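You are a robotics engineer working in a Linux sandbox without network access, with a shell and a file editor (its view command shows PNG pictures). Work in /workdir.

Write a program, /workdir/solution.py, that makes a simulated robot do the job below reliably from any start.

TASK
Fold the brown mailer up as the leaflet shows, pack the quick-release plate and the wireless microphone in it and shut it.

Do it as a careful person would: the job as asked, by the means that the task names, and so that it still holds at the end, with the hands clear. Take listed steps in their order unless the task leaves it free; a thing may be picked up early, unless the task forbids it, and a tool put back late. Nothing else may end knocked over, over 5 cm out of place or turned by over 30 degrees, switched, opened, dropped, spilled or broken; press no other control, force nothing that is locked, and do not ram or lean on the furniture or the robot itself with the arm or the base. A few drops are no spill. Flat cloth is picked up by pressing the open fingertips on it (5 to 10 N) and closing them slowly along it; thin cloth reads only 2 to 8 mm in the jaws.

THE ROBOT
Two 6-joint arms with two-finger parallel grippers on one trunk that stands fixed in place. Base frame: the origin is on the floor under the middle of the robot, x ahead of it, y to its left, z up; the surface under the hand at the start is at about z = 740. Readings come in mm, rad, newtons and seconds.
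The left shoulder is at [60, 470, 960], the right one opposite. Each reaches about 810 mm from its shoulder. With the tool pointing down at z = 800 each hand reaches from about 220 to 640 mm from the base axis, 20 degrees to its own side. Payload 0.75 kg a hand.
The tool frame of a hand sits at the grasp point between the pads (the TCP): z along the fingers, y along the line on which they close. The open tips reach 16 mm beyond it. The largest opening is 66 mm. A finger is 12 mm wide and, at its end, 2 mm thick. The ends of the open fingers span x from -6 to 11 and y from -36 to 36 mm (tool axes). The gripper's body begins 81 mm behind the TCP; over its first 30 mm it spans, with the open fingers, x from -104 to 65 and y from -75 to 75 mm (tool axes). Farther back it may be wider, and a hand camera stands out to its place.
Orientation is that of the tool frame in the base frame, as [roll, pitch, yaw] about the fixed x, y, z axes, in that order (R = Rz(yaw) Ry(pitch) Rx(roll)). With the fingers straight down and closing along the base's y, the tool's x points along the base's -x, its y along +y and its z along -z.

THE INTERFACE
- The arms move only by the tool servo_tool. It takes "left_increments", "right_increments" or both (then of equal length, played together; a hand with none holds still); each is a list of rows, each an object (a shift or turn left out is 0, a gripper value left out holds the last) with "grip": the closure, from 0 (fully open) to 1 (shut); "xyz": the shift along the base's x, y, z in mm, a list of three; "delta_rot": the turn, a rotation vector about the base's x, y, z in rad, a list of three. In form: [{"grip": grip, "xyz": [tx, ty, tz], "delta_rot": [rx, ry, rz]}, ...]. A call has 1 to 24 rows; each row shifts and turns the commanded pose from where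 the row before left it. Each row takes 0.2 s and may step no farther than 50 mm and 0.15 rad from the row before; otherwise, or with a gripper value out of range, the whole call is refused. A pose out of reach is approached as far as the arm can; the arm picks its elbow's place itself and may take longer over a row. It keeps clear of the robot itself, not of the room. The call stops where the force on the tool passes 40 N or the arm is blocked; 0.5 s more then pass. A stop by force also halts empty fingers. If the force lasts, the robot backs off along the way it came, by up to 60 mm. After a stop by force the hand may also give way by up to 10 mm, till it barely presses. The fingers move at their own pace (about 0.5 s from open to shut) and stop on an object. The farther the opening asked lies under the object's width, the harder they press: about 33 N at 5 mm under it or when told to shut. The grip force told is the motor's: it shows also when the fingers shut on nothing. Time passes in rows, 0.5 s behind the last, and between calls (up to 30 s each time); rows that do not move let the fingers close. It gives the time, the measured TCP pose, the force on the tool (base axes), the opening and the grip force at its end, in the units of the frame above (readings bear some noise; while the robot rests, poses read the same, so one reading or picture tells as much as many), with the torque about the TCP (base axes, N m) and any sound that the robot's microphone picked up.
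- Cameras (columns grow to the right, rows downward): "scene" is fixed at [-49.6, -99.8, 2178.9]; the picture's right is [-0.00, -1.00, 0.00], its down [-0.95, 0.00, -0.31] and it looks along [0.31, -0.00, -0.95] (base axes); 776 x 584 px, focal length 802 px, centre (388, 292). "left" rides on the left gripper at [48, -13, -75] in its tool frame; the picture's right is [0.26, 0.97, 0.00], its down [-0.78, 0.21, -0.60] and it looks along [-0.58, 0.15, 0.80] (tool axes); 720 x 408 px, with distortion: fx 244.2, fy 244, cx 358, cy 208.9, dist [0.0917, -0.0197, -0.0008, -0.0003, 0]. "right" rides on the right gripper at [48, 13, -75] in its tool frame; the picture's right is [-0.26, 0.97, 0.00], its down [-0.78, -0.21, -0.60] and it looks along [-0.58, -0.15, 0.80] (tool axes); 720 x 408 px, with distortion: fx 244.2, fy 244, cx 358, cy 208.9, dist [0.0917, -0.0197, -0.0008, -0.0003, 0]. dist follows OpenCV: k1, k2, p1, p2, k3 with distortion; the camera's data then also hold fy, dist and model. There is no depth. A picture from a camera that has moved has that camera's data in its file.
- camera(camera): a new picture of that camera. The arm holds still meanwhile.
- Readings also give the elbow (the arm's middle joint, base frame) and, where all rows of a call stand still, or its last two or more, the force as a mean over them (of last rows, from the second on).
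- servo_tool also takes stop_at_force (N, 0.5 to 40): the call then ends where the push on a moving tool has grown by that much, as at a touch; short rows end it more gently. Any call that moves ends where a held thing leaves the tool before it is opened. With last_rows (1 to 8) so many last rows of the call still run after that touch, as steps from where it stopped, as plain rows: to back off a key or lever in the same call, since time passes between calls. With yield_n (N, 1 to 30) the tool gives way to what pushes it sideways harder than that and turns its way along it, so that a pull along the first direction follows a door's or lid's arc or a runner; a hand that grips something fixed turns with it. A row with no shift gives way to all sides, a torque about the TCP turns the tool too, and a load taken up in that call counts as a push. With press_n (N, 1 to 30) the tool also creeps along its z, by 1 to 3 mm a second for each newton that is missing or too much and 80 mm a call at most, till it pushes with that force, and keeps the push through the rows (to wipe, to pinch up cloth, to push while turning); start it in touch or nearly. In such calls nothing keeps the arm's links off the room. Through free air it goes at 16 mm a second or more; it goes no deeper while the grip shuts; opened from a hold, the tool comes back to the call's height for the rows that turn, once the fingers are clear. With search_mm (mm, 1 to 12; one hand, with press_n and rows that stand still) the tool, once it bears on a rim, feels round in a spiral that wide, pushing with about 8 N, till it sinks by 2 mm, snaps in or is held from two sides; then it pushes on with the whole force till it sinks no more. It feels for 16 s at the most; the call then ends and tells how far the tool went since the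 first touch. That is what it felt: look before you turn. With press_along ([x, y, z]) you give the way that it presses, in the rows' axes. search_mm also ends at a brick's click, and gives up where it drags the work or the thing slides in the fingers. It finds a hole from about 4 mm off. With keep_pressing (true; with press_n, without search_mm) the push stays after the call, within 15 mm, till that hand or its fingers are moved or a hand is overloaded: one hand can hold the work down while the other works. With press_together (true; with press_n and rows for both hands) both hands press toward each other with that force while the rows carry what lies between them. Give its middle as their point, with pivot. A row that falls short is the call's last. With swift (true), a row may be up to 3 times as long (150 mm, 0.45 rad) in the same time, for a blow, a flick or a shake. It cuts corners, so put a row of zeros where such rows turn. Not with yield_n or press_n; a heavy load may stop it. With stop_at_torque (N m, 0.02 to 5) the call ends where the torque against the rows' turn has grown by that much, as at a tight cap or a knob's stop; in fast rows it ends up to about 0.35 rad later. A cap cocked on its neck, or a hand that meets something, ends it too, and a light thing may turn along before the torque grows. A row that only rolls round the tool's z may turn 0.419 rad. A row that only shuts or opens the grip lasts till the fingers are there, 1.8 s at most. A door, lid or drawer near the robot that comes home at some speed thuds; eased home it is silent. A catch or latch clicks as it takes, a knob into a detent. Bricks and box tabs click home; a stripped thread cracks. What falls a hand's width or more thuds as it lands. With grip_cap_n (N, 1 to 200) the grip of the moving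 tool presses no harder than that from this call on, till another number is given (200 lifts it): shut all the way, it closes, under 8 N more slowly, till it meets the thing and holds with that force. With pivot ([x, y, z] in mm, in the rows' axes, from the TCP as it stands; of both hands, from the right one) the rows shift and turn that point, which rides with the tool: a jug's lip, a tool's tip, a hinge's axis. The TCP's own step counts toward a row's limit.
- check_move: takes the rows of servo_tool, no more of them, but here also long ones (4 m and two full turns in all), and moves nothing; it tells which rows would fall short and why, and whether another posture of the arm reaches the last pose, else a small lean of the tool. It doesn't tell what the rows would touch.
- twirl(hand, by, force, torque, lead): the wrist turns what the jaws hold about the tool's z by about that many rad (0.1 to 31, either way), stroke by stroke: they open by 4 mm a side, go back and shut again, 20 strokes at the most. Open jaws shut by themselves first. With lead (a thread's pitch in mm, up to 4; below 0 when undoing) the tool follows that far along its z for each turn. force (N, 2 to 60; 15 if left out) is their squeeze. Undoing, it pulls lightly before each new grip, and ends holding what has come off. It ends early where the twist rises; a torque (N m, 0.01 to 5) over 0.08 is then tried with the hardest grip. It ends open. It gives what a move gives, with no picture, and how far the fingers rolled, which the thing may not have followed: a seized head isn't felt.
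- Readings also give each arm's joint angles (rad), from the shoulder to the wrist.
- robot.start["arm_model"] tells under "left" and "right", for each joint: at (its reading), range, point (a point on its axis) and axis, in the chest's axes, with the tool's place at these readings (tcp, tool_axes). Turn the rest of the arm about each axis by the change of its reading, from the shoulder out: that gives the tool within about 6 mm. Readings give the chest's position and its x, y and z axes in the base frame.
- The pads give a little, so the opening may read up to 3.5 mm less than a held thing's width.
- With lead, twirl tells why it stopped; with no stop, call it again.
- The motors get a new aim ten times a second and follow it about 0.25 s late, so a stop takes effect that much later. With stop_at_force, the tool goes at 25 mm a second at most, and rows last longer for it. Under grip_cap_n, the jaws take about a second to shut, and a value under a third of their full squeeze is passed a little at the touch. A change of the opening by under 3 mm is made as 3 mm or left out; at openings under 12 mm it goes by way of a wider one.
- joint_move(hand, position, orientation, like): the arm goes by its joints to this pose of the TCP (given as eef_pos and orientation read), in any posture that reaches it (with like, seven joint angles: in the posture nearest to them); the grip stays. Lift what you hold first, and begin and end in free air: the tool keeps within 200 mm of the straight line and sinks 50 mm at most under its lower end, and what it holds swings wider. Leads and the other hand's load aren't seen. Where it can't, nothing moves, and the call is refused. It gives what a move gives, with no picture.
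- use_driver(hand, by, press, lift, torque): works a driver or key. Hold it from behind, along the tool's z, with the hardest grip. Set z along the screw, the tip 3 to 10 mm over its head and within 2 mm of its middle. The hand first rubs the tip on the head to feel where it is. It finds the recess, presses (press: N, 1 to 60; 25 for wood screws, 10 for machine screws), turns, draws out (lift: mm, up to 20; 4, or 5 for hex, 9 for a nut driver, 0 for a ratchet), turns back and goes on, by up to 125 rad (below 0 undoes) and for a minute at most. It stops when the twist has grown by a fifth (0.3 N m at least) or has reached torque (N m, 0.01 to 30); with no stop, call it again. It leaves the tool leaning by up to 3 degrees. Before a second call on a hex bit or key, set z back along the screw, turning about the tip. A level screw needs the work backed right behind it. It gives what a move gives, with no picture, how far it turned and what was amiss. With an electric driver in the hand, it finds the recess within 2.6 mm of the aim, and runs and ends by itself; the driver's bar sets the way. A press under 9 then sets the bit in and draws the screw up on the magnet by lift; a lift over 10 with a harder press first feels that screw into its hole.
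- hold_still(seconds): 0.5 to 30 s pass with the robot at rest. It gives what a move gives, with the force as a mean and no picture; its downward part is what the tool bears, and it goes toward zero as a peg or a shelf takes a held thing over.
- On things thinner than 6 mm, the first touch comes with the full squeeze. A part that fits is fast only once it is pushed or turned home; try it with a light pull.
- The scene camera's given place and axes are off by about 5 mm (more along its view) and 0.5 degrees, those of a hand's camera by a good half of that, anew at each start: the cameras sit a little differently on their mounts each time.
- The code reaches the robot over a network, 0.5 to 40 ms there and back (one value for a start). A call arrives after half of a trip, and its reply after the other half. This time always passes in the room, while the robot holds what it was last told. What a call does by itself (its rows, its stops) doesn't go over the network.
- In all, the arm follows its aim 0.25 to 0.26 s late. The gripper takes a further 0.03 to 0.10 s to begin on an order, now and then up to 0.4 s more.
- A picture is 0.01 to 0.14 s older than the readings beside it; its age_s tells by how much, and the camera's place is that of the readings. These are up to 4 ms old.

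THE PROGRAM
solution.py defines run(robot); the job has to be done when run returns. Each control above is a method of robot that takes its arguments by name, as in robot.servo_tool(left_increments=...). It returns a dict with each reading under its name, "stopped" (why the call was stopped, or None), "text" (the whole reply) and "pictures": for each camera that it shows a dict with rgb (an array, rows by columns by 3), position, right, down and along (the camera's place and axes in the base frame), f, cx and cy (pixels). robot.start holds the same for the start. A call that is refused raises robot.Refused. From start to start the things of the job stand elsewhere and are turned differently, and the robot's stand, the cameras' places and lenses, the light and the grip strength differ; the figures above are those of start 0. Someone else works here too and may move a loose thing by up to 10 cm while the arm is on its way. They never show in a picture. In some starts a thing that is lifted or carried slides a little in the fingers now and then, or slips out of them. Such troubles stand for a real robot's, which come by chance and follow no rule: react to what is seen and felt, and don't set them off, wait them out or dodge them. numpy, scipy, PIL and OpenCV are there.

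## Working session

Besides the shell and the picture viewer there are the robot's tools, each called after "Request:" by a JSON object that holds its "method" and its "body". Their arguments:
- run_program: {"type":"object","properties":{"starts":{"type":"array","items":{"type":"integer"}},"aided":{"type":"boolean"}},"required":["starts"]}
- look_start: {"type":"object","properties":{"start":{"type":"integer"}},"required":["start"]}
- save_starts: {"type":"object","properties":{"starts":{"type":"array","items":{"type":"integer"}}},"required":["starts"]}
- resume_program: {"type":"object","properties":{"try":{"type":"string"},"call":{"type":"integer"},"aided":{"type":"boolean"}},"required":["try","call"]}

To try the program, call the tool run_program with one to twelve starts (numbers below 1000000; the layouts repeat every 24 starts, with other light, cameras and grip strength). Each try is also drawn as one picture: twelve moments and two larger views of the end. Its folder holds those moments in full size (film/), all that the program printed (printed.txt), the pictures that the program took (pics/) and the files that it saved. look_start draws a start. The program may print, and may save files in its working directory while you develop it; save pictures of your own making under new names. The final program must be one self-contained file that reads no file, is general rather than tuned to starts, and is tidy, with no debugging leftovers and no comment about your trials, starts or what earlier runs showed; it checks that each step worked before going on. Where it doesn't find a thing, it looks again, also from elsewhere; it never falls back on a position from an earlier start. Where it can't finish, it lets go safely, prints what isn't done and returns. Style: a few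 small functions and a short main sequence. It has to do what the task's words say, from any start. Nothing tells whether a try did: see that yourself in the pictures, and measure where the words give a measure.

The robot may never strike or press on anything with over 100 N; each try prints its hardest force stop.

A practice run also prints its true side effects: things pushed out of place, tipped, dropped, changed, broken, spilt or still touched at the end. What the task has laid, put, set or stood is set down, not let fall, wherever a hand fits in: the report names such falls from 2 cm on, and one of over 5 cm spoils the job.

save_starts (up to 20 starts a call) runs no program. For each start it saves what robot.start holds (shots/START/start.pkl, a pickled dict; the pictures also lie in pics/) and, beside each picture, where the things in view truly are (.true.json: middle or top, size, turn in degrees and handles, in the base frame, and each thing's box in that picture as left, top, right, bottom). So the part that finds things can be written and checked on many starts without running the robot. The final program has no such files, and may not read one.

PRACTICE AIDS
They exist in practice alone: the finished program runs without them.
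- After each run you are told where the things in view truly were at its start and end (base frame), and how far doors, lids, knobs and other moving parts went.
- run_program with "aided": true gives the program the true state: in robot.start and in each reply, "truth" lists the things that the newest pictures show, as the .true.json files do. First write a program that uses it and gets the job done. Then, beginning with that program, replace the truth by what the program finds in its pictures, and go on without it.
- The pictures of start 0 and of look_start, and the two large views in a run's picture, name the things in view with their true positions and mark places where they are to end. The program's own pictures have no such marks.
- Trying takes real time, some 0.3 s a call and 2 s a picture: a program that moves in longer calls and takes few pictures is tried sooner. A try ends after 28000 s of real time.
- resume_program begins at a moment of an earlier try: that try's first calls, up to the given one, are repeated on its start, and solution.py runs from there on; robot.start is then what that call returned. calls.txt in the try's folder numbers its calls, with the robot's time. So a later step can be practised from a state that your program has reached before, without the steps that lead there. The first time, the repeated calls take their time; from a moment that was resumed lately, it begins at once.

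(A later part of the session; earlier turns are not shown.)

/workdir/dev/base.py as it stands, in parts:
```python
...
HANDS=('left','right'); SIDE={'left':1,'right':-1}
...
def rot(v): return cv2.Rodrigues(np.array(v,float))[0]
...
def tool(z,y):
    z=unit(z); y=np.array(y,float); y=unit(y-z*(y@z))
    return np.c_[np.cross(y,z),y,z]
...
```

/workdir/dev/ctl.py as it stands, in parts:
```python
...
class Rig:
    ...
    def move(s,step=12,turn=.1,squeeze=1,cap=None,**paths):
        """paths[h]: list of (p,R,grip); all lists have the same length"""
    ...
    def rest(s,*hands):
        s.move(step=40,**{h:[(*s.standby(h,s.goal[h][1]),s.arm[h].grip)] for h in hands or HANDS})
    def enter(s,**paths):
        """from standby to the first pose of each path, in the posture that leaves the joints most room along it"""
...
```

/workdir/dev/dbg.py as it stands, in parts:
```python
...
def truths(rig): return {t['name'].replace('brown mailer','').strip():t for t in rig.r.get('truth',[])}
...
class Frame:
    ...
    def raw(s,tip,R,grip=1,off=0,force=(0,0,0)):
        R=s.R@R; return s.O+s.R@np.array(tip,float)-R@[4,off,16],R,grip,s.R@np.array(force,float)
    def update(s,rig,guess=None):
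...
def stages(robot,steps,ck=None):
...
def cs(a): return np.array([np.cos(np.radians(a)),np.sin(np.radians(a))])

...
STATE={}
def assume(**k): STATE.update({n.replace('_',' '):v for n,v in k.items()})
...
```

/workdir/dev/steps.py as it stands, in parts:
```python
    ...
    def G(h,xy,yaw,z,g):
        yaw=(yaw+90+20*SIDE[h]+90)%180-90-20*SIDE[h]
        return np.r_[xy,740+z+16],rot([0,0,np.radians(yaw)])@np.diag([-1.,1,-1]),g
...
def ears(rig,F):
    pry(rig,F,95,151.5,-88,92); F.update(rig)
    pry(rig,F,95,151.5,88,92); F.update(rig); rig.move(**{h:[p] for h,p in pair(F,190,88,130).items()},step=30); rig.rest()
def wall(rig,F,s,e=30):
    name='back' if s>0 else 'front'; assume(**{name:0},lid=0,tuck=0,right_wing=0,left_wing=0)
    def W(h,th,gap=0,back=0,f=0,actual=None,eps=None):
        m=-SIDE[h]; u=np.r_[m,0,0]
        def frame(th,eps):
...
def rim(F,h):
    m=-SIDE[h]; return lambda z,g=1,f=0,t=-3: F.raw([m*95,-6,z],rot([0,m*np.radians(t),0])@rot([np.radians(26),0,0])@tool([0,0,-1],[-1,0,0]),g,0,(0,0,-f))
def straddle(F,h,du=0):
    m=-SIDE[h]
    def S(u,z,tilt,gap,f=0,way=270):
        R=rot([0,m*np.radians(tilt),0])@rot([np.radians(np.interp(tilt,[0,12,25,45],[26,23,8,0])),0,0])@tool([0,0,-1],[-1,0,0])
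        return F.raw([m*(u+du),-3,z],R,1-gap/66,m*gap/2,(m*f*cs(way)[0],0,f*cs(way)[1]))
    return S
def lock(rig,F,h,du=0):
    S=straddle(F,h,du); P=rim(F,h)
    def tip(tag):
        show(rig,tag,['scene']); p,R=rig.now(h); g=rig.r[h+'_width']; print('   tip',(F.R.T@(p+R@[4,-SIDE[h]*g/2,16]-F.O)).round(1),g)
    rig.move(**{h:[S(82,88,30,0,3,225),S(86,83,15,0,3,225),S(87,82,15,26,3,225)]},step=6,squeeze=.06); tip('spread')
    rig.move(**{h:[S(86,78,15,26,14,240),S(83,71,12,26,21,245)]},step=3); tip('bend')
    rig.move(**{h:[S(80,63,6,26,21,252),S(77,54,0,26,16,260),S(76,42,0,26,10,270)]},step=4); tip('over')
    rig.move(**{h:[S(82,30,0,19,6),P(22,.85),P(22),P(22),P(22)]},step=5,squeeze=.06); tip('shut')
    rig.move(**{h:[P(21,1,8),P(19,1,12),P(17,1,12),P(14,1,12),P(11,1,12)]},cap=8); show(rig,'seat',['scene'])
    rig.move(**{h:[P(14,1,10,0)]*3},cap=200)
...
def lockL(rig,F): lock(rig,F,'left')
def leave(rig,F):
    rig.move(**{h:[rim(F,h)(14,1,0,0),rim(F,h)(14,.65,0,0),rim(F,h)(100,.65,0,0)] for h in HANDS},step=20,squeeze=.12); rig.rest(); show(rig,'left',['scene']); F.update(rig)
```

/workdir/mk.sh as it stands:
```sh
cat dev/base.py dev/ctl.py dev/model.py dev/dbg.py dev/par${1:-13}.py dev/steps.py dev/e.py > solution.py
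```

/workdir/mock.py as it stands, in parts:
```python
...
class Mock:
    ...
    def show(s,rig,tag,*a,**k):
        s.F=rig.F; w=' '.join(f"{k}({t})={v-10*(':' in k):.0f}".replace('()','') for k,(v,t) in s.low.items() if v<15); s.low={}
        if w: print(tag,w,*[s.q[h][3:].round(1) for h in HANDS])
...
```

Request:
{"method": "resume_program", "body": {"try": "050_start13", "call": 126, "aided": true}}

```text
start 13: the program ran to its end; ended at 278 s after 32 calls; force stops 0; side effects: return box right side is still touched; return box right inner is still touched; return box left side is still touched; return box left inner is still touched; picture: runs/055_start13/film.png
truly, at the start (base frame, mm): brown mailer middle [287.0, -17.0, 741.0], turned -85.0 degrees; quick-release plate middle [507.0, 217.0, 748.0], turned 1.0 degrees; brown mailer inside top [291.0, -17.0, 743.0], turned -85.0 degrees; wireless microphone middle [451.0, -298.0, 749.0], turned 132.0 degrees; brown mailer left back ear middle [367.0, 113.0, 741.0], turned to 0.0 degrees (shut 90.0, open 0.0); brown mailer left lid wing middle [461.0, 110.0, 741.0], turned to 0.0 degrees (shut 90.0, open 0.0); brown mailer left wall top middle [272.0, 147.0, 741.0], turned to 0.0 degrees (shut 90.0, open 0.0); brown mailer left inner wall middle [269.0, 181.0, 741.0], turned to 0.0 degrees (shut 90.0, open 0.0); brown mailer left outer wall middle [275.0, 112.0, 741.0], turned to 0.0 degrees (shut 90.0, open 0.0); brown mailer back wall middle [380.0, -9.0, 741.0], turned to -0.0 degrees (shut 90.0, open 0.0); brown mailer lid middle [470.0, 0.0, 741.0], turned to -0.0 degrees (shut 90.0, open 0.0); brown mailer left front ear middle [184.0, 97.0, 741.0], turned to -0.0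 degrees (shut 90.0, open 0.0); brown mailer tuck flap middle [558.0, 7.0, 741.0], turned to -0.0 degrees (shut 90.0, open 0.0); brown mailer right inner wall middle [305.0, -215.0, 741.0], turned to 0.0 degrees (shut 90.0, open 0.0); brown mailer right wall top middle [302.0, -181.0, 741.0], turned to 0.0 degrees (shut 90.0, open 0.0); brown mailer right outer wall middle [298.0, -147.0, 741.0], turned to 0.0 degrees (shut 90.0, open 0.0)
truly, at the end (base frame, mm): brown mailer middle [419.0, -8.0, 742.0], turned -90.0 degrees; quick-release plate middle [404.0, 432.0, 748.0], turned 90.0 degrees; brown mailer inside top [423.0, -8.0, 744.0], turned -90.0 degrees; wireless microphone middle [401.0, -432.0, 749.0], turned 91.0 degrees; brown mailer right outer wall middle [419.0, -106.0, 775.0], turned to 90.4 degrees (shut 90.0, open 0.0); brown mailer left inner wall middle [420.0, 79.0, 776.0], turned to 92.6 degrees (shut 90.0, open 0.0); brown mailer right inner wall middle [419.0, -100.0, 778.0], turned to 119.6 degrees (shut 90.0, open 0.0); brown mailer left outer wall middle [420.0, 91.0, 773.0], turned to 89.1 degrees (shut 90.0, open 0.0); brown mailer right front ear middle [384.0, -102.0, 774.0], turned to 89.9 degrees (shut 90.0, open 0.0); brown mailer left front ear middle [385.0, 88.0, 772.0], turned to 89.5 degrees (shut 90.0, open 0.0); brown mailer left wall top middle [420.0, 88.0, 805.0], turned to 77.5 degrees (shut 90.0, open 0.0); brown mailer right wall top middle [419.0, -102.0, 808.0], turned to 60.0 degrees (shut 90.0, open 0.0); brown mailer right back ear middle [455.0, -103.0, 775.0], turned to 89.9 degrees (shut 90.0, open 0.0); brown mailer left back ear middle [456.0, 87.0, 773.0], turned to 89.5 degrees (shut 90.0, open 0.0);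 brown mailer front wall middle [357.0, -7.0, 774.0], turned to 89.3 degrees (shut 90.0, open 0.0); brown mailer left lid wing middle [489.0, 103.0, 865.0], turned to 0.2 degrees (shut 90.0, open 0.0)
truly, parts that move: brown mailer left back ear turns from 90 (shut) to 0 (open) degrees: 0 at the start, 0 to 89.8 on the way, 89.5 at the end; brown mailer left lid wing turns from 90 (shut) to 0 (open) degrees: 0 at the start, 0 to 0.2 on the way, 0.2 at the end; brown mailer left wall top turns from 90 (shut) to 0 (open) degrees: 0 at the start, 0 to 97.8 on the way, 77.5 at the end; brown mailer left inner wall turns from 90 (shut) to 0 (open) degrees: 0 at the start, 0 to 92.6 on the way, 92.6 at the end; brown mailer left outer wall turns from 90 (shut) to 0 (open) degrees: 0 at the start, 0 to 90.2 on the way, 89.1 at the end; brown mailer back wall turns from 90 (shut) to 0 (open) degrees: -0 at the start, -0 to 86.8 on the way, 86.6 at the end; brown mailer lid turns from 90 (shut) to 0 (open) degrees: -0 at the start, -0.8 to -0 on the way, -0.8 at the end; brown mailer left front ear turns from 90 (shut) to 0 (open) degrees: -0 at the start, -0 to 93.4 on the way, 89.5 at the end
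spread [419.0, -3.0, 741.0] -89.0 0 | F89 lfe93 lbe90 rfe90 rbe90 lt1 ro90 rt9 ri37 | l[-2,-2,-2]F[-5,3,15] r[-1,2,3]F[7,9,0]
   tip [85.1 -4.1 85.1] 25.9
bend [419.0, -3.0, 741.0] -90.0 0 | F89 lfe93 lbe90 rfe89 rbe89 lt1 ro82 rt33 ri95 | l[-2,-2,-2]F[-4,2,14]w6 r[-13,3,-13]F[-1,-3,7]
   tip [ 79.1 -16.3  58. ] 26.7
over [419.0, -3.0, 741.0] -90.0 0 | F89 lfe93 lbe90 rfe90 rbe90 lt1 ro90 rt27 ri127 | l[-2,-3,-2]F[-4,2,14]w6 r[-5,1,-7]F[-6,-3,6]
   tip [74.9 -7.9 34.6] 27.0
shut [420.0, -3.0, 741.0] -89.0 0 | F90 B87 lfe93 lbe90 rfe90 rbe90 lt1 ro90 rt57 ri122 | l[-1,-2,-2]F[-4,2,13] r[0,1,4]F[-5,-6,9]w8
   tip [89.9 -5.5 25.7] 8.4
seat [420.0, -4.0, 741.0] -89.0 0 | F90 B87 lfe93 lbe89 rfe90 rbe90 lt1 ro90 rt60 ri120 | l[-1,-3,-2]F[-4,0,13] r[-3,0,-2]F[0,-1,12]w10
## lockR call 137 t 246.4
released [419.0, -7.0, 742.0] -90.0 0 | F90 B87 lfe88 lbe84 rfe90 rbe90 ro90 rt60 ri119 L-1 | l[0,2,-3]F[9,-6,-2] r[-4,-2,-6]F[6,8,-4]w8
## release call 140 t 250.0
25 [421.0, -12.0, 742.0] -90.0 0 | F89 B87 lfe88 lbe84 rfe90 rbe90 lo15 lt12 li44 ro90 rt60 ri119 | l[1,0,-1]F[-3,3,-6] r[-2,-7,-5]F[3,3,-3]w8
90 [421.0, -12.0, 742.0] -90.0 0 | F89 lfe90 lbe90 rfe90 rbe90 lo89 lt8 li36 ro90 rt60 ri119 | l[-1,-3,-1]F[-8,8,6] r[-2,-7,-5]F[3,2,-4]w8
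## raiseL call 147 t 264.1
spread [421.0, -12.0, 742.0] -90.0 0 | F89 lfe90 lbe90 rfe90 rbe90 lo90 lt4 li27 ro90 rt60 ri119 | l[-2,-1,-1]F[8,-10,-3] r[-2,-7,-5]F[2,2,-4]w8
   tip [-86.7  -5.   81.2] 25.4
bend [421.0, -12.0, 742.0] -90.0 0 | F89 lfe90 lbe90 rfe90 rbe90 lo90 lt81 li36 ro90 rt60 ri119 | l[-5,-6,-5]F[-2,8,8] r[-3,-7,-5]F[2,2,-4]w8
   tip [-76.6  -8.1  66. ] 25.9
over [420.0, -10.0, 742.0] -90.0 0 | F89 lfe90 lbe90 rfe90 rbe90 lo89 lt98 li63 ro90 rt60 ri119 | l[-6,-4,-6]F[-8,4,7] r[-3,-6,-5]F[2,4,-4]w8
   tip [-72.2  -9.8  36.3] 26.2
shut [420.0, -9.0, 742.0] -90.0 0 | F89 lfe90 lbe90 rfe90 rbe90 lo89 lt97 li65 ro90 rt60 ri120 | l[-1,-12,12]F[-8,9,10]w19 r[-4,-5,-4]F[3,3,-5]w8
   tip [-73.2  -6.5  34. ] 19.2
seat [420.0, -9.0, 742.0] -90.0 0 | F89 B87 lfe90 lbe90 rfe90 rbe90 lo89 lt96 li65 ro90 rt60 ri120 | l[-1,-12,16]F[-1,-4,21]w23 r[-4,-4,-4]F[1,3,-4]w8
## lockL call 158 t 278.0
```

```bash
cd /workdir
python3 - <<'E'
s=open('dev/steps.py').read()
old=s[s.index("    rig.move(**{h:[S(82,88,30"):s.index("    rig.move(**{h:[P(21,1,8)")]
new='''    F.update(rig)
    rig.move(**{h:[S(84,88,30,0,3,205),S(91,79,15,0,4,205),S(91,79,15,44,4,205)]},step=6,squeeze=.06); tip('spread')
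    rig.move(**{h:[S(88,77,15,44,14,220),S(84,73,12,44,22,228)]},step=2.5); tip('bend')
    rig.move(**{h:[S(80,68,8,44,18,232),S(72,58,4,40,11,245),S(67,45,0,36,7,260),S(68,32,0,34,4,270),S(69,21,0,33,2,270)]},step=5); tip('over')
    rig.move(**{h:[S(80,20,0,21),P(20,.85),P(20),P(20),P(20)]},step=5,squeeze=.06); tip('shut')
'''
s=s.replace(old,new).replace("[P(21,1,8),P(19,1,12)","[P(19,1,8),P(18,1,12)")
open('dev/steps.py','w').write(s)
E
sh mk.sh; python3 mock.py | grep -v "update\|tip" | tail
```

```text
## lockR call 132 t 14.600000000000001
## release call 134 t 18.000000000000004
## raiseL call 139 t 29.6
## lockL call 145 t 44.2
time 44 calls 20
```

Request:
{"method": "resume_program", "body": {"try": "050_start13", "call": 126, "aided": true}}

```text
start 13: the program ran to its end; ended at 292 s after 32 calls; force stops 0; side effects: return box right side is still touched; return box right inner is still touched; return box left side is still touched; return box left inner is still touched; picture: runs/056_start13/film.png
truly, at the start (base frame, mm): brown mailer middle [287.0, -17.0, 741.0], turned -85.0 degrees; quick-release plate middle [507.0, 217.0, 748.0], turned 1.0 degrees; brown mailer inside top [291.0, -17.0, 743.0], turned -85.0 degrees; wireless microphone middle [451.0, -298.0, 749.0], turned 132.0 degrees; brown mailer left back ear middle [367.0, 113.0, 741.0], turned to 0.0 degrees (shut 90.0, open 0.0); brown mailer left lid wing middle [461.0, 110.0, 741.0], turned to 0.0 degrees (shut 90.0, open 0.0); brown mailer left wall top middle [272.0, 147.0, 741.0], turned to 0.0 degrees (shut 90.0, open 0.0); brown mailer left inner wall middle [269.0, 181.0, 741.0], turned to 0.0 degrees (shut 90.0, open 0.0); brown mailer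 left outer wall middle [275.0, 112.0, 741.0], turned to 0.0 degrees (shut 90.0, open 0.0); brown mailer back wall middle [380.0, -9.0, 741.0], turned to -0.0 degrees (shut 90.0, open 0.0); brown mailer lid middle [470.0, 0.0, 741.0], turned to -0.0 degrees (shut 90.0, open 0.0); brown mailer left front ear middle [184.0, 97.0, 741.0], turned to -0.0 degrees (shut 90.0, open 0.0); brown mailer tuck flap middle [558.0, 7.0, 741.0], turned to -0.0 degrees (shut 90.0, open 0.0); brown mailer right inner wall middle [305.0, -215.0, 741.0], turned to 0.0 degrees (shut 90.0, open 0.0); brown mailer right wall top middle [302.0, -181.0, 741.0], turned to 0.0 degrees (shut 90.0, open 0.0); brown mailer right outer wall middle [298.0, -147.0, 741.0], turned to 0.0 degrees (shut 90.0, open 0.0)
truly, at the end (base frame, mm): brown mailer middle [416.0, -7.0, 742.0], turned -89.0 degrees; quick-release plate middle [404.0, 432.0, 748.0], turned 90.0 degrees; brown mailer inside top [420.0, -7.0, 743.0], turned -89.0 degrees; wireless microphone middle [401.0, -432.0, 749.0], turned 91.0 degrees; brown mailer right outer wall middle [418.0, -105.0, 773.0], turned to 89.7 degrees (shut 90.0, open 0.0); brown mailer right inner wall middle [418.0, -99.0, 775.0], turned to 100.4 degrees (shut 90.0, open 0.0); brown mailer left outer wall middle [415.0, 92.0, 773.0], turned to 89.7 degrees (shut 90.0, open 0.0); brown mailer left inner wall middle [415.0, 85.0, 775.0], turned to 100.2 degrees (shut 90.0, open 0.0); brown mailer left front ear middle [381.0, 88.0, 772.0], turned to 89.6 degrees (shut 90.0, open 0.0); brown mailer right front ear middle [383.0, -102.0, 772.0], turned to 89.6 degrees (shut 90.0, open 0.0); brown mailer right wall top middle [418.0, -102.0, 805.0], turned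 to 80.0 degrees (shut 90.0, open 0.0); brown mailer left wall top middle [415.0, 88.0, 805.0], turned to 80.2 degrees (shut 90.0, open 0.0); brown mailer right back ear middle [452.0, -101.0, 772.0], turned to 89.6 degrees (shut 90.0, open 0.0); brown mailer left back ear middle [450.0, 89.0, 772.0], turned to 89.5 degrees (shut 90.0, open 0.0); brown mailer front wall middle [355.0, -8.0, 773.0], turned to 89.6 degrees (shut 90.0, open 0.0); brown mailer right lid wing middle [483.0, -116.0, 865.0], turned to 0.0 degrees (shut 90.0, open 0.0)
truly, parts that move: brown mailer left back ear turns from 90 (shut) to 0 (open) degrees: 0 at the start, 0 to 91.2 on the way, 89.5 at the end; brown mailer left lid wing turns from 90 (shut) to 0 (open) degrees: 0 at the start, 0 to 0.2 on the way, 0.2 at the end; brown mailer left wall top turns from 90 (shut) to 0 (open) degrees: 0 at the start, 0 to 98.2 on the way, 80.2 at the end; brown mailer left inner wall turns from 90 (shut) to 0 (open) degrees: 0 at the start, 0 to 110.2 on the way, 100.2 at the end; brown mailer left outer wall turns from 90 (shut) to 0 (open) degrees: 0 at the start, 0 to 90.4 on the way, 89.7 at the end; brown mailer back wall turns from 90 (shut) to 0 (open) degrees: -0 at the start, -0 to 88.5 on the way, 88.5 at the end; brown mailer lid turns from 90 (shut) to 0 (open) degrees: -0 at the start, -0.7 to -0 on the way, -0.7 at the end; brown mailer left front ear turns from 90 (shut) to 0 (open) degrees: -0 at the start, -0 to 95 on the way, 89.6 at the end
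spread [419.0, -3.0, 741.0] -89.0 0 | F89 lfe93 lbe90 rfe90 rbe90 lt1 ro90 rt9 ri37 | l[-2,-2,-2]F[-4,3,14] r[-2,4,4]F[9,9,0]
   tip [86.8 -5.1 83.7] 43.7
bend [419.0, -3.0, 741.0] -89.0 0 | F89 lfe94 lbe90 rfe90 rbe90 lt1 ro90 rt50 ri45 | l[-2,-3,-2]F[-5,2,14]w6 r[-12,15,-5]F[-3,-9,6]
   tip [ 69.  -15.   68.8] 43.7
over [419.0, -3.0, 741.0] -89.0 0 | F89 B86 lfe94 lbe90 rfe90 rbe90 lt1 ro89 rt98 ri58 | l[-2,-3,-2]F[-4,1,15]w6 r[-2,1,-1]F[-5,-5,6]
   tip [68.7 -5.  19.7] 32.4
shut [420.0, -2.0, 741.0] -89.0 0 | F90 B87 lfe95 lbe91 rfe90 rbe90 lo1 lt1 ro90 rt71 ri109 | l[-1,-3,-2]F[-2,0,15] r[2,2,2]F[-3,-6,7]w9
   tip [88.1 -4.3 22. ] 8.9
NEWS heard click, click
seat [420.0, -2.0, 741.0] -89.0 0 | F90 B87 lfe95 lbe91 rfe90 rbe90 lo1 lt1 ro90 rt80 ri100 | l[-1,-3,-2]F[-2,1,14]w6 r[0,2,6]F[0,-2,17]w9 click, click
## lockR call 137 t 257.8
released [418.0, -4.0, 741.0] -89.0 0 | F90 B87 lfe88 lbe84 rfe90 rbe90 ro90 rt80 ri100 L-1 | l[-2,0,-3]F[9,-6,-2] r[-1,1,2]F[6,10,1]w8
## release call 140 t 261.3
25 [419.0, -8.0, 742.0] -89.0 0 | F90 lfe88 lbe84 rfe90 rbe90 lo17 lt12 li44 ro90 rt80 ri100 | l[0,-1,0]F[-1,3,-6] r[0,-3,2]F[3,5,1]w8
90 [419.0, -8.0, 741.0] -89.0 0 | F90 lfe90 lbe90 rfe90 rbe90 lo89 lt9 li39 ro90 rt80 ri100 | l[-2,-3,-1]F[-9,8,6] r[0,-4,2]F[3,2,0]w8
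## raiseL call 147 t 276.0
spread [419.0, -9.0, 741.0] -89.0 0 | F90 lfe90 lbe90 rfe90 rbe90 lo90 lt8 li35 ro90 rt80 ri100 | l[-1,-4,5]F[8,-10,0] r[0,-4,2]F[2,2,1]w8
   tip [-87.2  -3.9  83.8] 43.7
bend [419.0, -9.0, 741.0] -89.0 0 | F90 lfe90 lbe90 rfe90 rbe90 lo90 lt53 li44 ro90 rt80 ri100 | l[-10,-14,-5]F[-5,11,4] r[-1,-4,2]F[2,1,2]w8
   tip [-69.5 -13.7  68.8] 43.7
over [419.0, -9.0, 741.0] -89.0 0 | F90 B87 lfe90 lbe90 rfe90 rbe90 lo89 lt98 li58 ro90 rt80 ri100 | l[-1,-1,0]F[-4,3,6] r[-1,-4,2]F[0,2,1]w8
   tip [-68.   -4.3  20.6] 32.7
shut [419.0, -9.0, 741.0] -90.0 0 | F90 lfe90 lbe90 rfe90 rbe90 lo90 lt70 li110 ro90 rt80 ri100 | l[2,-2,3]F[-7,12,6]w8 r[-1,-4,2]F[1,2,2]w8
   tip [-88.7  -3.6  22.6] 8.4
NEWS heard click, click
seat [418.0, -8.0, 741.0] -89.0 0 | F90 B88 lfe90 lbe90 rfe90 rbe90 lo90 lt80 li100 ro90 rt80 ri100 | l[-2,-1,-1]F[2,-3,12]w10 r[-2,-4,2]F[0,2,2]w8 click, click
## lockL call 158 t 291.7
```

```bash
cd /workdir
cat dev/shape.py; tail -8 mock.py; python3 - <<'E'
s=open('/workdir/dev/steps.py').read()
s=s.replace("rim(F,h)(14,.65,0,0),rim(F,h)(100,.65,0,0)","rim(F,h)(14,.5,0,0),rim(F,h)(100,.5,0,0)")
s+='''def pack(rig,F):
    assume(front=90,back=88,lid=0,tuck=0,right_wing=0,left_wing=0,right_outer=90,left_outer=90)
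    T=truths(rig); N={'left':('quick-release plate',50,-33),'right':('wireless microphone',46,35)}
    R0=rot([np.radians(26),0,0])@tool([0,0,-1],[-1,0,0]); G={}
    for h,(n,w,u) in N.items():
        c=T[n]['centre'] if n in T else (400,430*SIDE[h]); G[h]=Frame(*c[:2],np.radians(T[n]['yaw']-180 if n in T else -90))
    at=lambda h,z,g: G[h].raw([0,3,z],R0,g)
    rig.enter(**{h:[at(h,70,0),at(h,6,0),F.raw([N[h][2],3,9],R0)] for h in HANDS})
    rig.move(**{h:[at(h,6,0),at(h,6,.5),at(h,6,.5),at(h,6,.5),at(h,95,.5)] for h in HANDS},step=16); show(rig,'got',HANDS)
    for h,(n,w,u) in N.items():
        put=lambda z,g,u=u: F.raw([u,3,z],R0,g); g=1-(w+5)/66
        rig.move(**{h:[put(95,.5,-160*SIDE[h]),put(95,.5)]},step=30); rig.move(**{h:[put(30,.5),put(8,.5),put(8,.5)]},step=12); show(rig,'down',[h])
        rig.move(**{h:[put(8,g),put(8,g),put(100,g),put(130,g,-200*SIDE[h])]},step=20); rig.rest(h); show(rig,'put',['scene']); F.update(rig)
def wing_pose(F,h,e=0):
    m=-SIDE[h]
    def W(w,r,gap=0,back=0,off=0,s=78,L=-2,f=0):
        up=np.r_[0,-cs(L)[1],cs(L)[0]]; front=np.r_[0,-cs(L)[0],-cs(L)[1]]; u=np.r_[m,0,0]
        along=cs(w)[0]*u+cs(w)[1]*front; normal=cs(w)[0]*front-cs(w)[1]*u; out=cs(e)[0]*along+cs(e)[1]*up
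        return F.raw(np.r_[87.2*m,63,64.5]+s*up+r*along+back*out+off*normal,tool(-out,-m*normal),1-gap/66,0,(0,0,-f))
    return W
def wings(rig,F):
    assume(front=90,back=88,lid=0,tuck=0,right_outer=90,left_outer=90); STATE.pop('right wing',0); STATE.pop('left wing',0)
    W={h:wing_pose(F,h) for h in HANDS}; both=lambda *P,**k: rig.move(**{h:[W[h](*p) for p in P] for h in HANDS},**k)
    rig.enter(**{h:[W[h](0,14,30,90)]+[W[h](w,14) for w in (0,30,60,90)] for h in HANDS})
    both((0,14,30),step=16); show(rig,'in',HANDS)
    both((0,14),(0,14),(0,14),squeeze=.15)
    both(*[(w,14) for w in (15,30,45)]); show(rig,45,['scene'])
    both(*[(w,14) for w in (60,75,88)]); show(rig,88,['scene'])
    both((70,14),(50,14),(45,14,24),(45,14,24,60)); show(rig,'off',['scene']); F.update(rig)
    both((20,90,66,0,35),(0,60,66,0,30),step=20); show(rig,'side',['scene'])
    both((0,10,66,0,30),(0,-10,60,0,27),(0,-25,50,0,22),step=6); show(rig,'wipe',['scene'])
    both((0,-35,30,0,14),(0,-35,0,0,2),(0,-35,0,0,2),(0,-35,0,0,2),step=6,squeeze=.08); show(rig,'pinch',['scene'])
    both((0,-35,30,0,14),(0,-25,66,0,30),(0,60,66,0,30),step=10,squeeze=.1); show(rig,'free',['scene']); F.update(rig); rig.rest()
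'''
open('/workdir/dev/steps.py','w').write(s)
E
cat > dev/e.py <<'E'
def run(robot): stages(robot,[leave,pack,wings],'056_start13/lockL.pkl')
E
sh mk.sh; python3 mock.py | grep -v "update\|tip" | tail -20
```

```text
import numpy as np
def boxes(h,g):
    o=33*(1-g); s=-13 if h=='left' else 13; B=[]
    for k in(-1,1):
        for a,b,x0,x1,y in((0,10,-3,11,5),(10,25,-8,14,11),(25,45,-13,18,19),(45,90,-22,23,26)): B.append((x0,x1,min(k*o,k*(o+y)),max(k*o,k*(o+y)),a,b))
    B+=[(-22,22,-75,75,90,122),(22,66,s-15,s+15,91,115),(-40,30,-35,35,120,165),(-65,-40,-20,20,130,150),(-110,-62,-25,25,112,165),(-35,35,-35,35,165,230)]
    B=np.array(B,float); return np.c_[B[:,0],B[:,2],16-B[:,5]],np.c_[B[:,1],B[:,3],16-B[:,4]]
def cloud(h,g):
    lo,hi=boxes(h,g); t=np.stack(np.meshgrid(*[np.linspace(0,1,5)]*3),-1).reshape(-1,3)
    return (lo[:,None]+t*(hi-lo)[:,None]).reshape(-1,3)
def dist(h,g,p,R,P,body=False):
    lo,hi=boxes(h,g)
    if body: lo,hi=lo[8:],hi[8:]
    pass; Q=((P-p)@R)[:,None]; d=np.maximum(lo-Q,Q-hi)
    return (np.linalg.norm(np.maximum(d,0),axis=2)+np.minimum(d.max(2),0)).min()
NAMES='a0 a1 a2 a3 b0 b1 b2 b3 rail cam body neck dummy wrist'.split()
def who(h,g,p,R,P,body=False):
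    lo,hi=boxes(h,g); Q=((P-p)@R)[:,None]; d=np.maximum(lo-Q,Q-hi); D=np.linalg.norm(np.maximum(d,0),axis=2)+np.minimum(d.max(2),0)
    if body: D[:,:8]=999
    i,j=np.unravel_index(D.argmin(),D.shape); return D[i,j],i,NAMES[j]
    def camera(s,camera): s.n+=1; return dict(pictures={camera:s.start['pictures'][camera]},truth=[])
    def check_move(s,**k): return dict(text='')
    def sync(s,rig):
        for h,a in rig.arm.items(): s.c[h]=a.cmd; s.q[h]=a.q; s.g[h]=a.grip
        rig.r=s.reply()
    def hold_still(s,seconds): s.t+=seconds; return s.reply()
if __name__=='__main__':
    m=Mock(int(sys.argv[1]) if len(sys.argv)>1 else 13); G=runpy.run_path('solution.py'); G['run'].__globals__['show']=m.show; m.G=G['run'].__globals__; G['run'](m); print('time',round(m.t),'calls',m.n)
## leave call 160 t 4.800000000000001
NO ROOM left -0.03
NO ROOM right -0.03
IK left 0.0 [ 0.16  0.22  2.45 -1.22  0.09  1.3 ]
got J5l=4 J5r=5 [-0.3  0.3  0.4] [-0.3  0.3  0.4]
## pack call 172 t 34.6
NO ROOM left -1.11
NO ROOM right -1.11
IK left 4.1 [ 0.73  0.66  2.08 -0.12 -1.11 -3.05]
45 J6l=4 J6r=5 [-0.1 -1.1 -3.1] [-0.2 -1.1 -3. ]
IK left 13.9 [ 0.78  0.66  2.08  0.04 -1.1  -3.05]
88 J6l=4 J6r=4 l:front(dummy)=1 r:front(dummy)=1 r:right outer(dummy)=-1 l:left outer(dummy)=-1 [ 1.2 -1.2 -3.1] [ 1.1 -1.2 -3.1]
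IK left 122.6 [ 1.09  0.74  1.79  1.06 -1.15 -3.05]
off J6l=4 J6r=4 l:front(dummy)=1 r:front(dummy)=1 r:right outer(dummy)=-1 l:left outer(dummy)=-1 [-0.1 -1.3 -3.1] [-0.2 -1.3 -3.1]
side J6l=5 J6r=7 [-1.4 -1.4 -2.6] [-1.4 -1.4 -2.5]
## wings call 185 t 67.30000000000001
time 67 calls 28
```

```bash
cd /workdir && python3 - <<'E'
s=open('/workdir/dev/steps.py').read()
s=s.replace("tool(-out,-m*normal),1-gap/66,0,(0,0,-f))\n    return W\ndef wings","tool(-out,m*normal),1-gap/66,0,(0,0,-f))\n    return W\ndef wings")
s=s.replace("R0=rot([np.radians(26),0,0])@tool([0,0,-1],[-1,0,0]); G={}","R0=rot([np.radians(4),0,0])@tool([0,0,-1],[1,0,0]); G={}")
s=s.replace("at=lambda h,z,g: G[h].raw([0,3,z],R0,g)","at=lambda h,z,g: G[h].raw([0,-4,z],R0,g)").replace("F.raw([N[h][2],3,9],R0)","F.raw([N[h][2],-4,9],R0)").replace("F.raw([u,3,z],R0,g); g=1","F.raw([u,-4,z],R0,g); g=1")
open('/workdir/dev/steps.py','w').write(s)
E
sh mk.sh; python3 mock.py | grep -v "update\|tip" | tail -20
```

```text
## leave call 160 t 4.800000000000001
NO ROOM left -0.03
NO ROOM right -0.03
got J6l=6 J6r=8 [-0.1  0.8 -3. ] [-0.   0.8 -3. ]
down J6l=11 J6r=8 [-0.1  1.2 -2.2] [-0.   0.8 -3. ]
put J6r=8 [-0.1  0.9 -2.7] [-0.   0.8 -3. ]
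down J6r=13 [-0.1  0.9 -2.7] [-0.1  1.1 -2.2]
## pack call 172 t 34.4
## wings call 185 t 66.89999999999999
time 67 calls 28
```

Request:
{"method": "resume_program", "body": {"try": "056_start13", "call": 158, "aided": true}}

```text
start 13: the program ran to its end; ended at 380 s after 43 calls; force stops 0; side effects: none; picture: runs/057_start13/film.png
truly, at the start (base frame, mm): brown mailer middle [287.0, -17.0, 741.0], turned -85.0 degrees; quick-release plate middle [507.0, 217.0, 748.0], turned 1.0 degrees; brown mailer inside top [291.0, -17.0, 743.0], turned -85.0 degrees; wireless microphone middle [451.0, -298.0, 749.0], turned 132.0 degrees; brown mailer left back ear middle [367.0, 113.0, 741.0], turned to 0.0 degrees (shut 90.0, open 0.0); brown mailer left lid wing middle [461.0, 110.0, 741.0], turned to 0.0 degrees (shut 90.0, open 0.0); brown mailer left wall top middle [272.0, 147.0, 741.0], turned to 0.0 degrees (shut 90.0, open 0.0); brown mailer left inner wall middle [269.0, 181.0, 741.0], turned to 0.0 degrees (shut 90.0, open 0.0); brown mailer left outer wall middle [275.0, 112.0, 741.0], turned to 0.0 degrees (shut 90.0, open 0.0); brown mailer back wall middle [380.0, -9.0, 741.0], turned to -0.0 degrees (shut 90.0, open 0.0); brown mailer lid middle [470.0, 0.0, 741.0], turned to -0.0 degrees (shut 90.0, open 0.0); brown mailer left front ear middle [184.0, 97.0, 741.0], turned to -0.0 degrees (shut 90.0, open 0.0); brown mailer tuck flap middle [558.0, 7.0, 741.0], turned to -0.0 degrees (shut 90.0, open 0.0); brown mailer right inner wall middle [305.0, -215.0, 741.0], turned to 0.0 degrees (shut 90.0, open 0.0); brown mailer right wall top middle [302.0, -181.0, 741.0], turned to 0.0 degrees (shut 90.0, open 0.0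); brown mailer right outer wall middle [298.0, -147.0, 741.0], turned to 0.0 degrees (shut 90.0, open 0.0)
truly, at the end (base frame, mm): brown mailer middle [426.0, -7.0, 741.0], turned -90.0 degrees; quick-release plate middle [425.0, 30.0, 751.0], turned 89.0 degrees; brown mailer inside top [430.0, -7.0, 743.0], turned -90.0 degrees; wireless microphone middle [426.0, -43.0, 752.0], turned 91.0 degrees; brown mailer tuck flap middle [484.0, -6.0, 952.0], turned to -0.0 degrees (shut 90.0, open 0.0); brown mailer left lid wing middle [473.0, 101.0, 865.0], turned to 30.5 degrees (shut 90.0, open 0.0); brown mailer right lid wing middle [477.0, -115.0, 865.0], turned to 24.9 degrees (shut 90.0, open 0.0); brown mailer left wall top middle [425.0, 88.0, 805.0], turned to 79.6 degrees (shut 90.0, open 0.0); brown mailer right wall top middle [426.0, -102.0, 805.0], turned to 79.7 degrees (shut 90.0, open 0.0); brown mailer lid middle [486.0, -6.0, 864.0], turned to 1.2 degrees (shut 90.0, open 0.0); brown mailer left inner wall middle [425.0, 85.0, 775.0], turned to 99.6 degrees (shut 90.0, open 0.0); brown mailer left outer wall middle [425.0, 92.0, 773.0], turned to 89.6 degrees (shut 90.0, open 0.0); brown mailer right inner wall middle [426.0, -98.0, 775.0], turned to 99.5 degrees (shut 90.0, open 0.0); brown mailer right outer wall middle [426.0, -105.0, 773.0], turned to 89.6 degrees (shut 90.0, open 0.0); brown mailer front wall middle [364.0, -7.0, 773.0], turned to 89.6 degrees (shut 90.0, open 0.0); brown mailer back wall middle [487.0, -6.0, 773.0], turned to 89.9 degrees (shut 90.0, open 0.0)
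truly, parts that move: brown mailer left back ear turns from 90 (shut) to 0 (open) degrees: 0 at the start, 0 to 91.2 on the way, 89.5 at the end; brown mailer left lid wing turns from 90 (shut) to 0 (open) degrees: 0 at the start, -0.1 to 85.8 on the way, 30.5 at the end; brown mailer left wall top turns from 90 (shut) to 0 (open) degrees: 0 at the start, 0 to 98.2 on the way, 79.6 at the end; brown mailer left inner wall turns from 90 (shut) to 0 (open) degrees: 0 at the start, 0 to 108.7 on the way, 99.6 at the end; brown mailer left outer wall turns from 90 (shut) to 0 (open) degrees: 0 at the start, 0 to 90.4 on the way, 89.6 at the end; brown mailer back wall turns from 90 (shut) to 0 (open) degrees: -0 at the start, -0 to 89.9 on the way, 89.9 at the end; brown mailer lid turns from 90 (shut) to 0 (open) degrees: -0 at the start, -2.1 to 1.2 on the way, 1.2 at the end; brown mailer left front ear turns from 90 (shut) to 0 (open) degrees: -0 at the start, -0 to 95 on the way, 89.6 at the end
left [419.0, -8.0, 741.0] -89.0 0 | lfe90 lbe90 rfe90 rbe90 lo90 lt80 li100 ro90 rt80 ri100 | l[-2,0,-2]F[9,-5,-1] r[-2,0,-1]F[10,5,-1]
## leave call 161 t 306.4
NO ROOM left -0.04
NO ROOM right -0.03
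got [419.0, -8.0, 741.0] -89.0 0 | F90 B89 lo90 lt80 li100 ro90 rt80 ri100 L-1 | l[-2,1,-2]F[-1,0,-9]w49 r[0,1,-1]F[-3,-1,-7]w45
down [419.0, -8.0, 741.0] -89.0 0 | F90 B89 rfe90 lo90 lt80 li100 ro90 rt80 ri100 L-1 | l[-2,2,-2]F[2,-4,7]w49 r[2,1,1]F[2,0,-7]w45
put [418.0, -8.0, 741.0] -90.0 0 | F90 rfe90 lo90 lt80 li100 ro90 rt80 ri100 L-1 | l[0,-2,-2]F[10,-5,0] r[3,2,2]F[2,0,-4]w45
down [418.0, -8.0, 741.0] -90.0 0 | F90 B89 rfe90 lo90 lt80 li100 ro90 rt80 ri100 L-1 | l[-2,0,-3]F[8,-4,-2] r[-2,-1,2]F[0,0,10]w45
put [418.0, -8.0, 741.0] -90.0 0 | F90 rfe90 lo90 lt80 li100 ro90 rt80 ri100 L-1 | l[-2,0,-3]F[5,-3,-3] r[1,1,-2]F[9,5,-1]
## pack call 179 t 341.5
in [418.0, -8.0, 741.0] -90.0 0 | F90 B89 lo90 lt80 li100 ro90 rt80 ri100 L-1 | l[0,-1,-3]F[-11,4,5] r[0,0,-4]F[-8,-4,5]
45 [417.0, -8.0, 742.0] -90.0 1 | F90 B89 lo90 lt80 li100 ro90 rt80 ri100 L-2 lw43 rw43 | l[-2,-1,-3]F[7,-5,-10]w2 r[-3,1,-3]F[7,5,-9]w2
88 [420.0, -9.0, 742.0] -89.0 1 | F90 B89 li100 rt80 L-2 lw86 rw87 | l[-1,-1,-4]F[-3,9,4]w2 r[-1,1,-3]F[-3,-8,6]w2
off [419.0, -8.0, 741.0] -90.0 0 | F90 B89 lo90 lt80 li100 ro90 rt80 ri100 L-1 lw42 rw43 | l[-1,0,-1]F[6,-7,-10] r[1,1,-2]F[6,6,-9]
side [419.0, -8.0, 741.0] -90.0 0 | F90 B89 lo90 lt80 li100 ro90 rt80 ri100 L-1 lw42 rw43 | l[0,0,-3]F[-10,3,5] r[-1,-1,-2]F[-11,-2,6]
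wipe [419.0, -9.0, 741.0] -90.0 0 | F90 B89 lo90 lt80 li100 ro90 rt80 ri100 lw42 rw43 | l[-1,0,-3]F[-9,7,4] r[0,0,-3]F[-10,-6,4]
pinch [430.0, -5.0, 744.0] -91.0 3 | F90 B89 lo90 lt80 li100 ro90 rt80 ri100 L1 lw15 rw9 | l[15,16,-1]F[-12,20,8]w5 r[12,-15,-2]F[-13,-18,8]w2
free [426.0, -7.0, 741.0] -90.0 0 | F90 B90 lo90 lt80 li100 ro90 rt80 ri100 L1 lw30 rw25 | l[-1,0,-1]F[9,-4,-8] r[0,1,0]F[10,3,-8]
## wings call 201 t 379.8
```

```bash
cd /workdir
python3 - <<'E'
s=open('/workdir/dev/steps.py').read()
old=s[s.index("    both((20,90,66,0,35)"):]
new='''def wings2(rig,F):
    W={h:wing_pose(F,h) for h in HANDS}; both=lambda *P,**k: rig.move(**{h:[W[h](0,r,gap,0,front-gap/2) for r,front,gap in P] for h in HANDS},**k)
    both((95,50,38),(75,14,38),(36,16,38),step=20); show(rig,'side',['scene'])
    both((24,22,38),(12,30,38),(0,33,38),step=6); show(rig,'90',['scene'])
    both((-12,33,38),(-25,31,36),(-33,24,29),step=6,squeeze=.06); show(rig,'wipe',['scene'])
    both((-35,10,13),(-35,2,0),(-35,2,0),(-35,2,0),step=6,squeeze=.08); show(rig,'pinch',['scene'])
    both((-33,24,29),(-25,34,42),(0,36,46),(40,30,46),step=8,squeeze=.08); show(rig,'free',['scene']); F.update(rig)
def tuck_pose(F):
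    def W(t,r,gap=0,back=0,off=0,L=-1,f=0,u=0):
        up=np.r_[0,-cs(L)[1],cs(L)[0]]; along=np.r_[0,-cs(L+t)[1],cs(L+t)[0]]; normal=np.r_[0,-cs(L+t)[0],-cs(L+t)[1]]
        return F.raw(np.r_[u,62.5,64.5]+119.8*up+(r+back)*along+off*normal,tool(-along,normal),1-gap/66,0,(0,0,-f))
    return W
def tuck(rig,F,h='right'):
    W=tuck_pose(F); one=lambda *P,**k: rig.move(**{h:[W(*p) for p in P]},**k)
    rig.move(**{o:[wing_pose(F,o)(0,120,46)] for o in HANDS},step=25); rig.rest()
    rig.enter(**{h:[W(0,18,30,70)]+[W(t,18) for t in (0,30,60,90)]})
    one((0,18,30),step=16); show(rig,'in',[h])
    one((0,18),(0,18),(0,18),squeeze=.15)
    one(*[(t,18,0,0,0,5,4) for t in (15,30,45)]); show(rig,45,['scene'])
    one(*[(t,18,0,0,0,5,4) for t in (60,75,90)]); show(rig,90,['scene'])
    one((70,18),(50,18),(44,18,24),(44,18,24,60)); show(rig,'off',['scene']); F.update(rig)
'''
s=s.replace(old,new)
open('/workdir/dev/steps.py','w').write(s)
E
cat > dev/e.py <<'E'
def run(robot): stages(robot,[wings,wings2,tuck],'057_start13/pack.pkl')
E
sh mk.sh; python3 mock.py | grep -v "update\|tip" | tail -20
```

```text
## wings call 187 t 17.400000000000002
## wings2 call 192 t 31.300000000000004
NO ROOM right -1.49
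IK right 9.4 [ 0.78  0.86  0.43 -0.01  1.89 -0.77]
IK right 55.0 [ 0.82  0.87  0.43 -0.    1.86 -0.73]
IK right 43.4 [ 0.83  0.95  0.43 -0.    1.79 -0.73]
IK right 32.6 [ 0.85  0.95  0.43 -0.07  1.73 -0.71]
45 elbr=12 [-1.4 -1.2  1. ] [-0.9  1.1 -0.1]
## tuck call 201 t 50.7
time 51 calls 23
```

```bash
cd /workdir && python3 - <<'E'
s=open('/workdir/dev/steps.py').read()
s=s.replace("def tuck_pose(F):\n    def W(t,r,gap=0,back=0,off=0,L=-1,f=0,u=0):","def tuck_pose(F,h,e=35,flip=1):\n    m=-SIDE[h]\n    def W(t,r,gap=0,back=0,off=0,L=-1,f=0,u=15):")
s=s.replace("return F.raw(np.r_[u,62.5,64.5]+119.8*up+(r+back)*along+off*normal,tool(-along,normal),","out=cs(e)[0]*along+[m*cs(e)[1],0,0]\n        return F.raw(np.r_[m*u,62.5,64.5]+119.8*up+r*along+back*out+off*normal,tool(-out,flip*m*normal),")
s=s.replace("W=tuck_pose(F);","W=tuck_pose(F,h,35,FLIP);")
open('/workdir/dev/steps.py','w').write(s)
E
for f in 1 -1; do cat > dev/e.py <<E
FLIP=$f
def run(robot): stages(robot,[wings,wings2,tuck],'057_start13/pack.pkl')
E
sh mk.sh; python3 mock.py | grep -v "update\|tip" | tail -20; done
```

```text
## wings call 187 t 17.400000000000002
## wings2 call 192 t 31.300000000000004
NO ROOM right -0.14
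45 J5r=7 [-1.4 -1.2  1. ] [-1.7  0.1  0.7]
90 J5r=12 [-1.4 -1.2  1. ] [-2.8  1.1  1.3]
IK right 0.0 [ 0.86  0.41  1.71 -1.33  0.12  0.29]
off J5r=6 [-1.4 -1.2  1. ] [-0.1  0.2 -0.9]
## tuck call 201 t 49.900000000000006
time 50 calls 23
## wings call 187 t 17.400000000000002
## wings2 call 192 t 31.300000000000004
NO ROOM right -0.1
IK right 5.4 [ 0.83  0.39  1.67 -3.05 -0.16 -1.02]
45 J4r=4 J5r=3 [-1.4 -1.2  1. ] [-1.9  0.1 -2.3]
90 J5r=8 [-1.4 -1.2  1. ] [-2.8  1.1 -1.8]
IK right 0.0 [ 0.84  0.41  1.73 -1.49  0.1  -2.71]
off J6r=4 J5r=5 [-1.4 -1.2  1. ] [-0.3  0.2 -3.1]
## tuck call 201 t 49.900000000000006
time 50 calls 23
```

```bash
cd /workdir && python3 - <<'E'
s=open('/workdir/dev/steps.py').read()
s=s[:s.index("def tuck_pose")]+'''def tuck_pose(F,h,e,u,flip=1):
    m=-SIDE[h]
    def W(t,r,gap=0,back=0,off=0,L=-1,f=0):
        up=np.r_[0,-cs(L)[1],cs(L)[0]]; along=np.r_[0,-cs(L+t)[1],cs(L+t)[0]]; normal=np.r_[0,-cs(L+t)[0],-cs(L+t)[1]]
        out=cs(e)[0]*along+[m*cs(e)[1],0,0]
        return F.raw(np.r_[m*u,62.5,64.5]+119.8*up+r*along+back*out+off*normal,tool(-out,flip*m*normal),1-gap/66,0,(0,0,-f))
    return W
def tuck(rig,F,h='right'):
    W=tuck_pose(F,h,62,35,FLIP); one=lambda *P,**k: rig.move(**{h:[W(*p) for p in P]},**k)
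    rig.enter(**{h:[W(0,22,30,90)]+[W(t,22) for t in (0,30,60,90)]})
    one((0,22,30),step=16); show(rig,'in',[h])
    one((0,22),(0,22),(0,22),squeeze=.15)
    one(*[(t,22,0,0,0,3,4) for t in (15,30,45)]); show(rig,45,['scene'])
    one(*[(t,22,0,0,0,3,4) for t in (60,75,90)]); show(rig,90,['scene'])
    one((70,22),(50,22),(44,22,24),(44,22,24,80)); show(rig,'off',['scene']); F.update(rig); rig.rest(h)
def tuck2(rig,F,h='right'):
    W=tuck_pose(F,h,30,0,FLIP); P=lambda r,front,gap: W(0,r,gap,0,front-gap/2); one=lambda *Q,**k: rig.move(**{h:[P(*q) for q in Q]},**k)
    rig.enter(**{h:[P(75,14,38),P(-35,2,0)]})
    one((36,16,38),step=20); show(rig,'side',['scene'])
    one((24,22,38),(12,30,38),(0,33,38),step=6); show(rig,'90',['scene'])
    one((-12,33,38),(-25,31,36),(-33,24,29),step=6,squeeze=.06); show(rig,'wipe',['scene'])
    one((-35,10,13),(-35,2,0),(-35,2,0),(-35,2,0),step=6,squeeze=.08); show(rig,'pinch',['scene'])
    one((-33,24,29),(-25,34,42),(0,36,46),(50,30,46),step=8,squeeze=.08); show(rig,'free',['scene']); F.update(rig); rig.rest(h)
'''
open('/workdir/dev/steps.py','w').write(s)
E
for f in 1 -1; do cat > dev/e.py <<E
FLIP=$f
def run(robot): stages(robot,[tuck,tuck2,wings,wings2],'057_start13/pack.pkl')
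E
sh mk.sh; python3 mock.py | grep -v "update\|tip" | tail -20; done
```

```text
90 elbr=2 [-0.1  0.9 -2.7] [-2.7 -1.8  2.6]
IK right 62.5 [ 0.72  1.22  0.03 -2.72 -1.83  2.61]
wipe elbr=2 [-0.1  0.9 -2.7] [-2.7 -1.8  2.6]
IK right 62.4 [ 0.71  1.22  0.03 -2.72 -1.83  2.61]
pinch elbr=2 [-0.1  0.9 -2.7] [-2.7 -1.8  2.6]
IK right 59.9 [ 0.7   1.22  0.03 -2.72 -1.83  2.58]
free elbr=2 [-0.1  0.9 -2.7] [-2.7 -1.8  2.5]
IK right 81.4 [ 0.69  1.22  0.03 -2.69 -1.83  2.79]
## tuck2 call 195 t 34.4
NO ROOM right -1.53
in J6r=4 elbr=1 [-1.3 -1.3  0.7] [ 1.8  1.4 -2.4]
45 J6r=5 J4r=8 [-0.1 -1.1  0.1] [ 3.   1.2 -3. ]
IK right 15.0 [ 0.72  0.62  2.12  3.05  1.16 -3.05]
88 J6r=4 J4r=4 [ 1.1 -1.2 -0.6] [ 3.1  1.2 -3.1]
IK right 210.0 [ 1.12  0.53  2.31  3.05  1.21 -3.05]
off J6r=4 J4r=4 [-0.1 -1.2  0.1] [ 3.   1.3 -3. ]
## wings call 203 t 51.8
side J6r=7 [-1.4 -1.3  0.7] [ 1.8  1.4 -2.4]
## wings2 call 208 t 65.69999999999999
time 66 calls 30
## tuck call 187 t 16.5
side elbr=10 [-0.1  0.9 -2.7] [0.4 1.4 2.2]
## tuck2 call 195 t 34.4
## wings call 203 t 51.8
## wings2 call 208 t 65.69999999999999
time 66 calls 30
```

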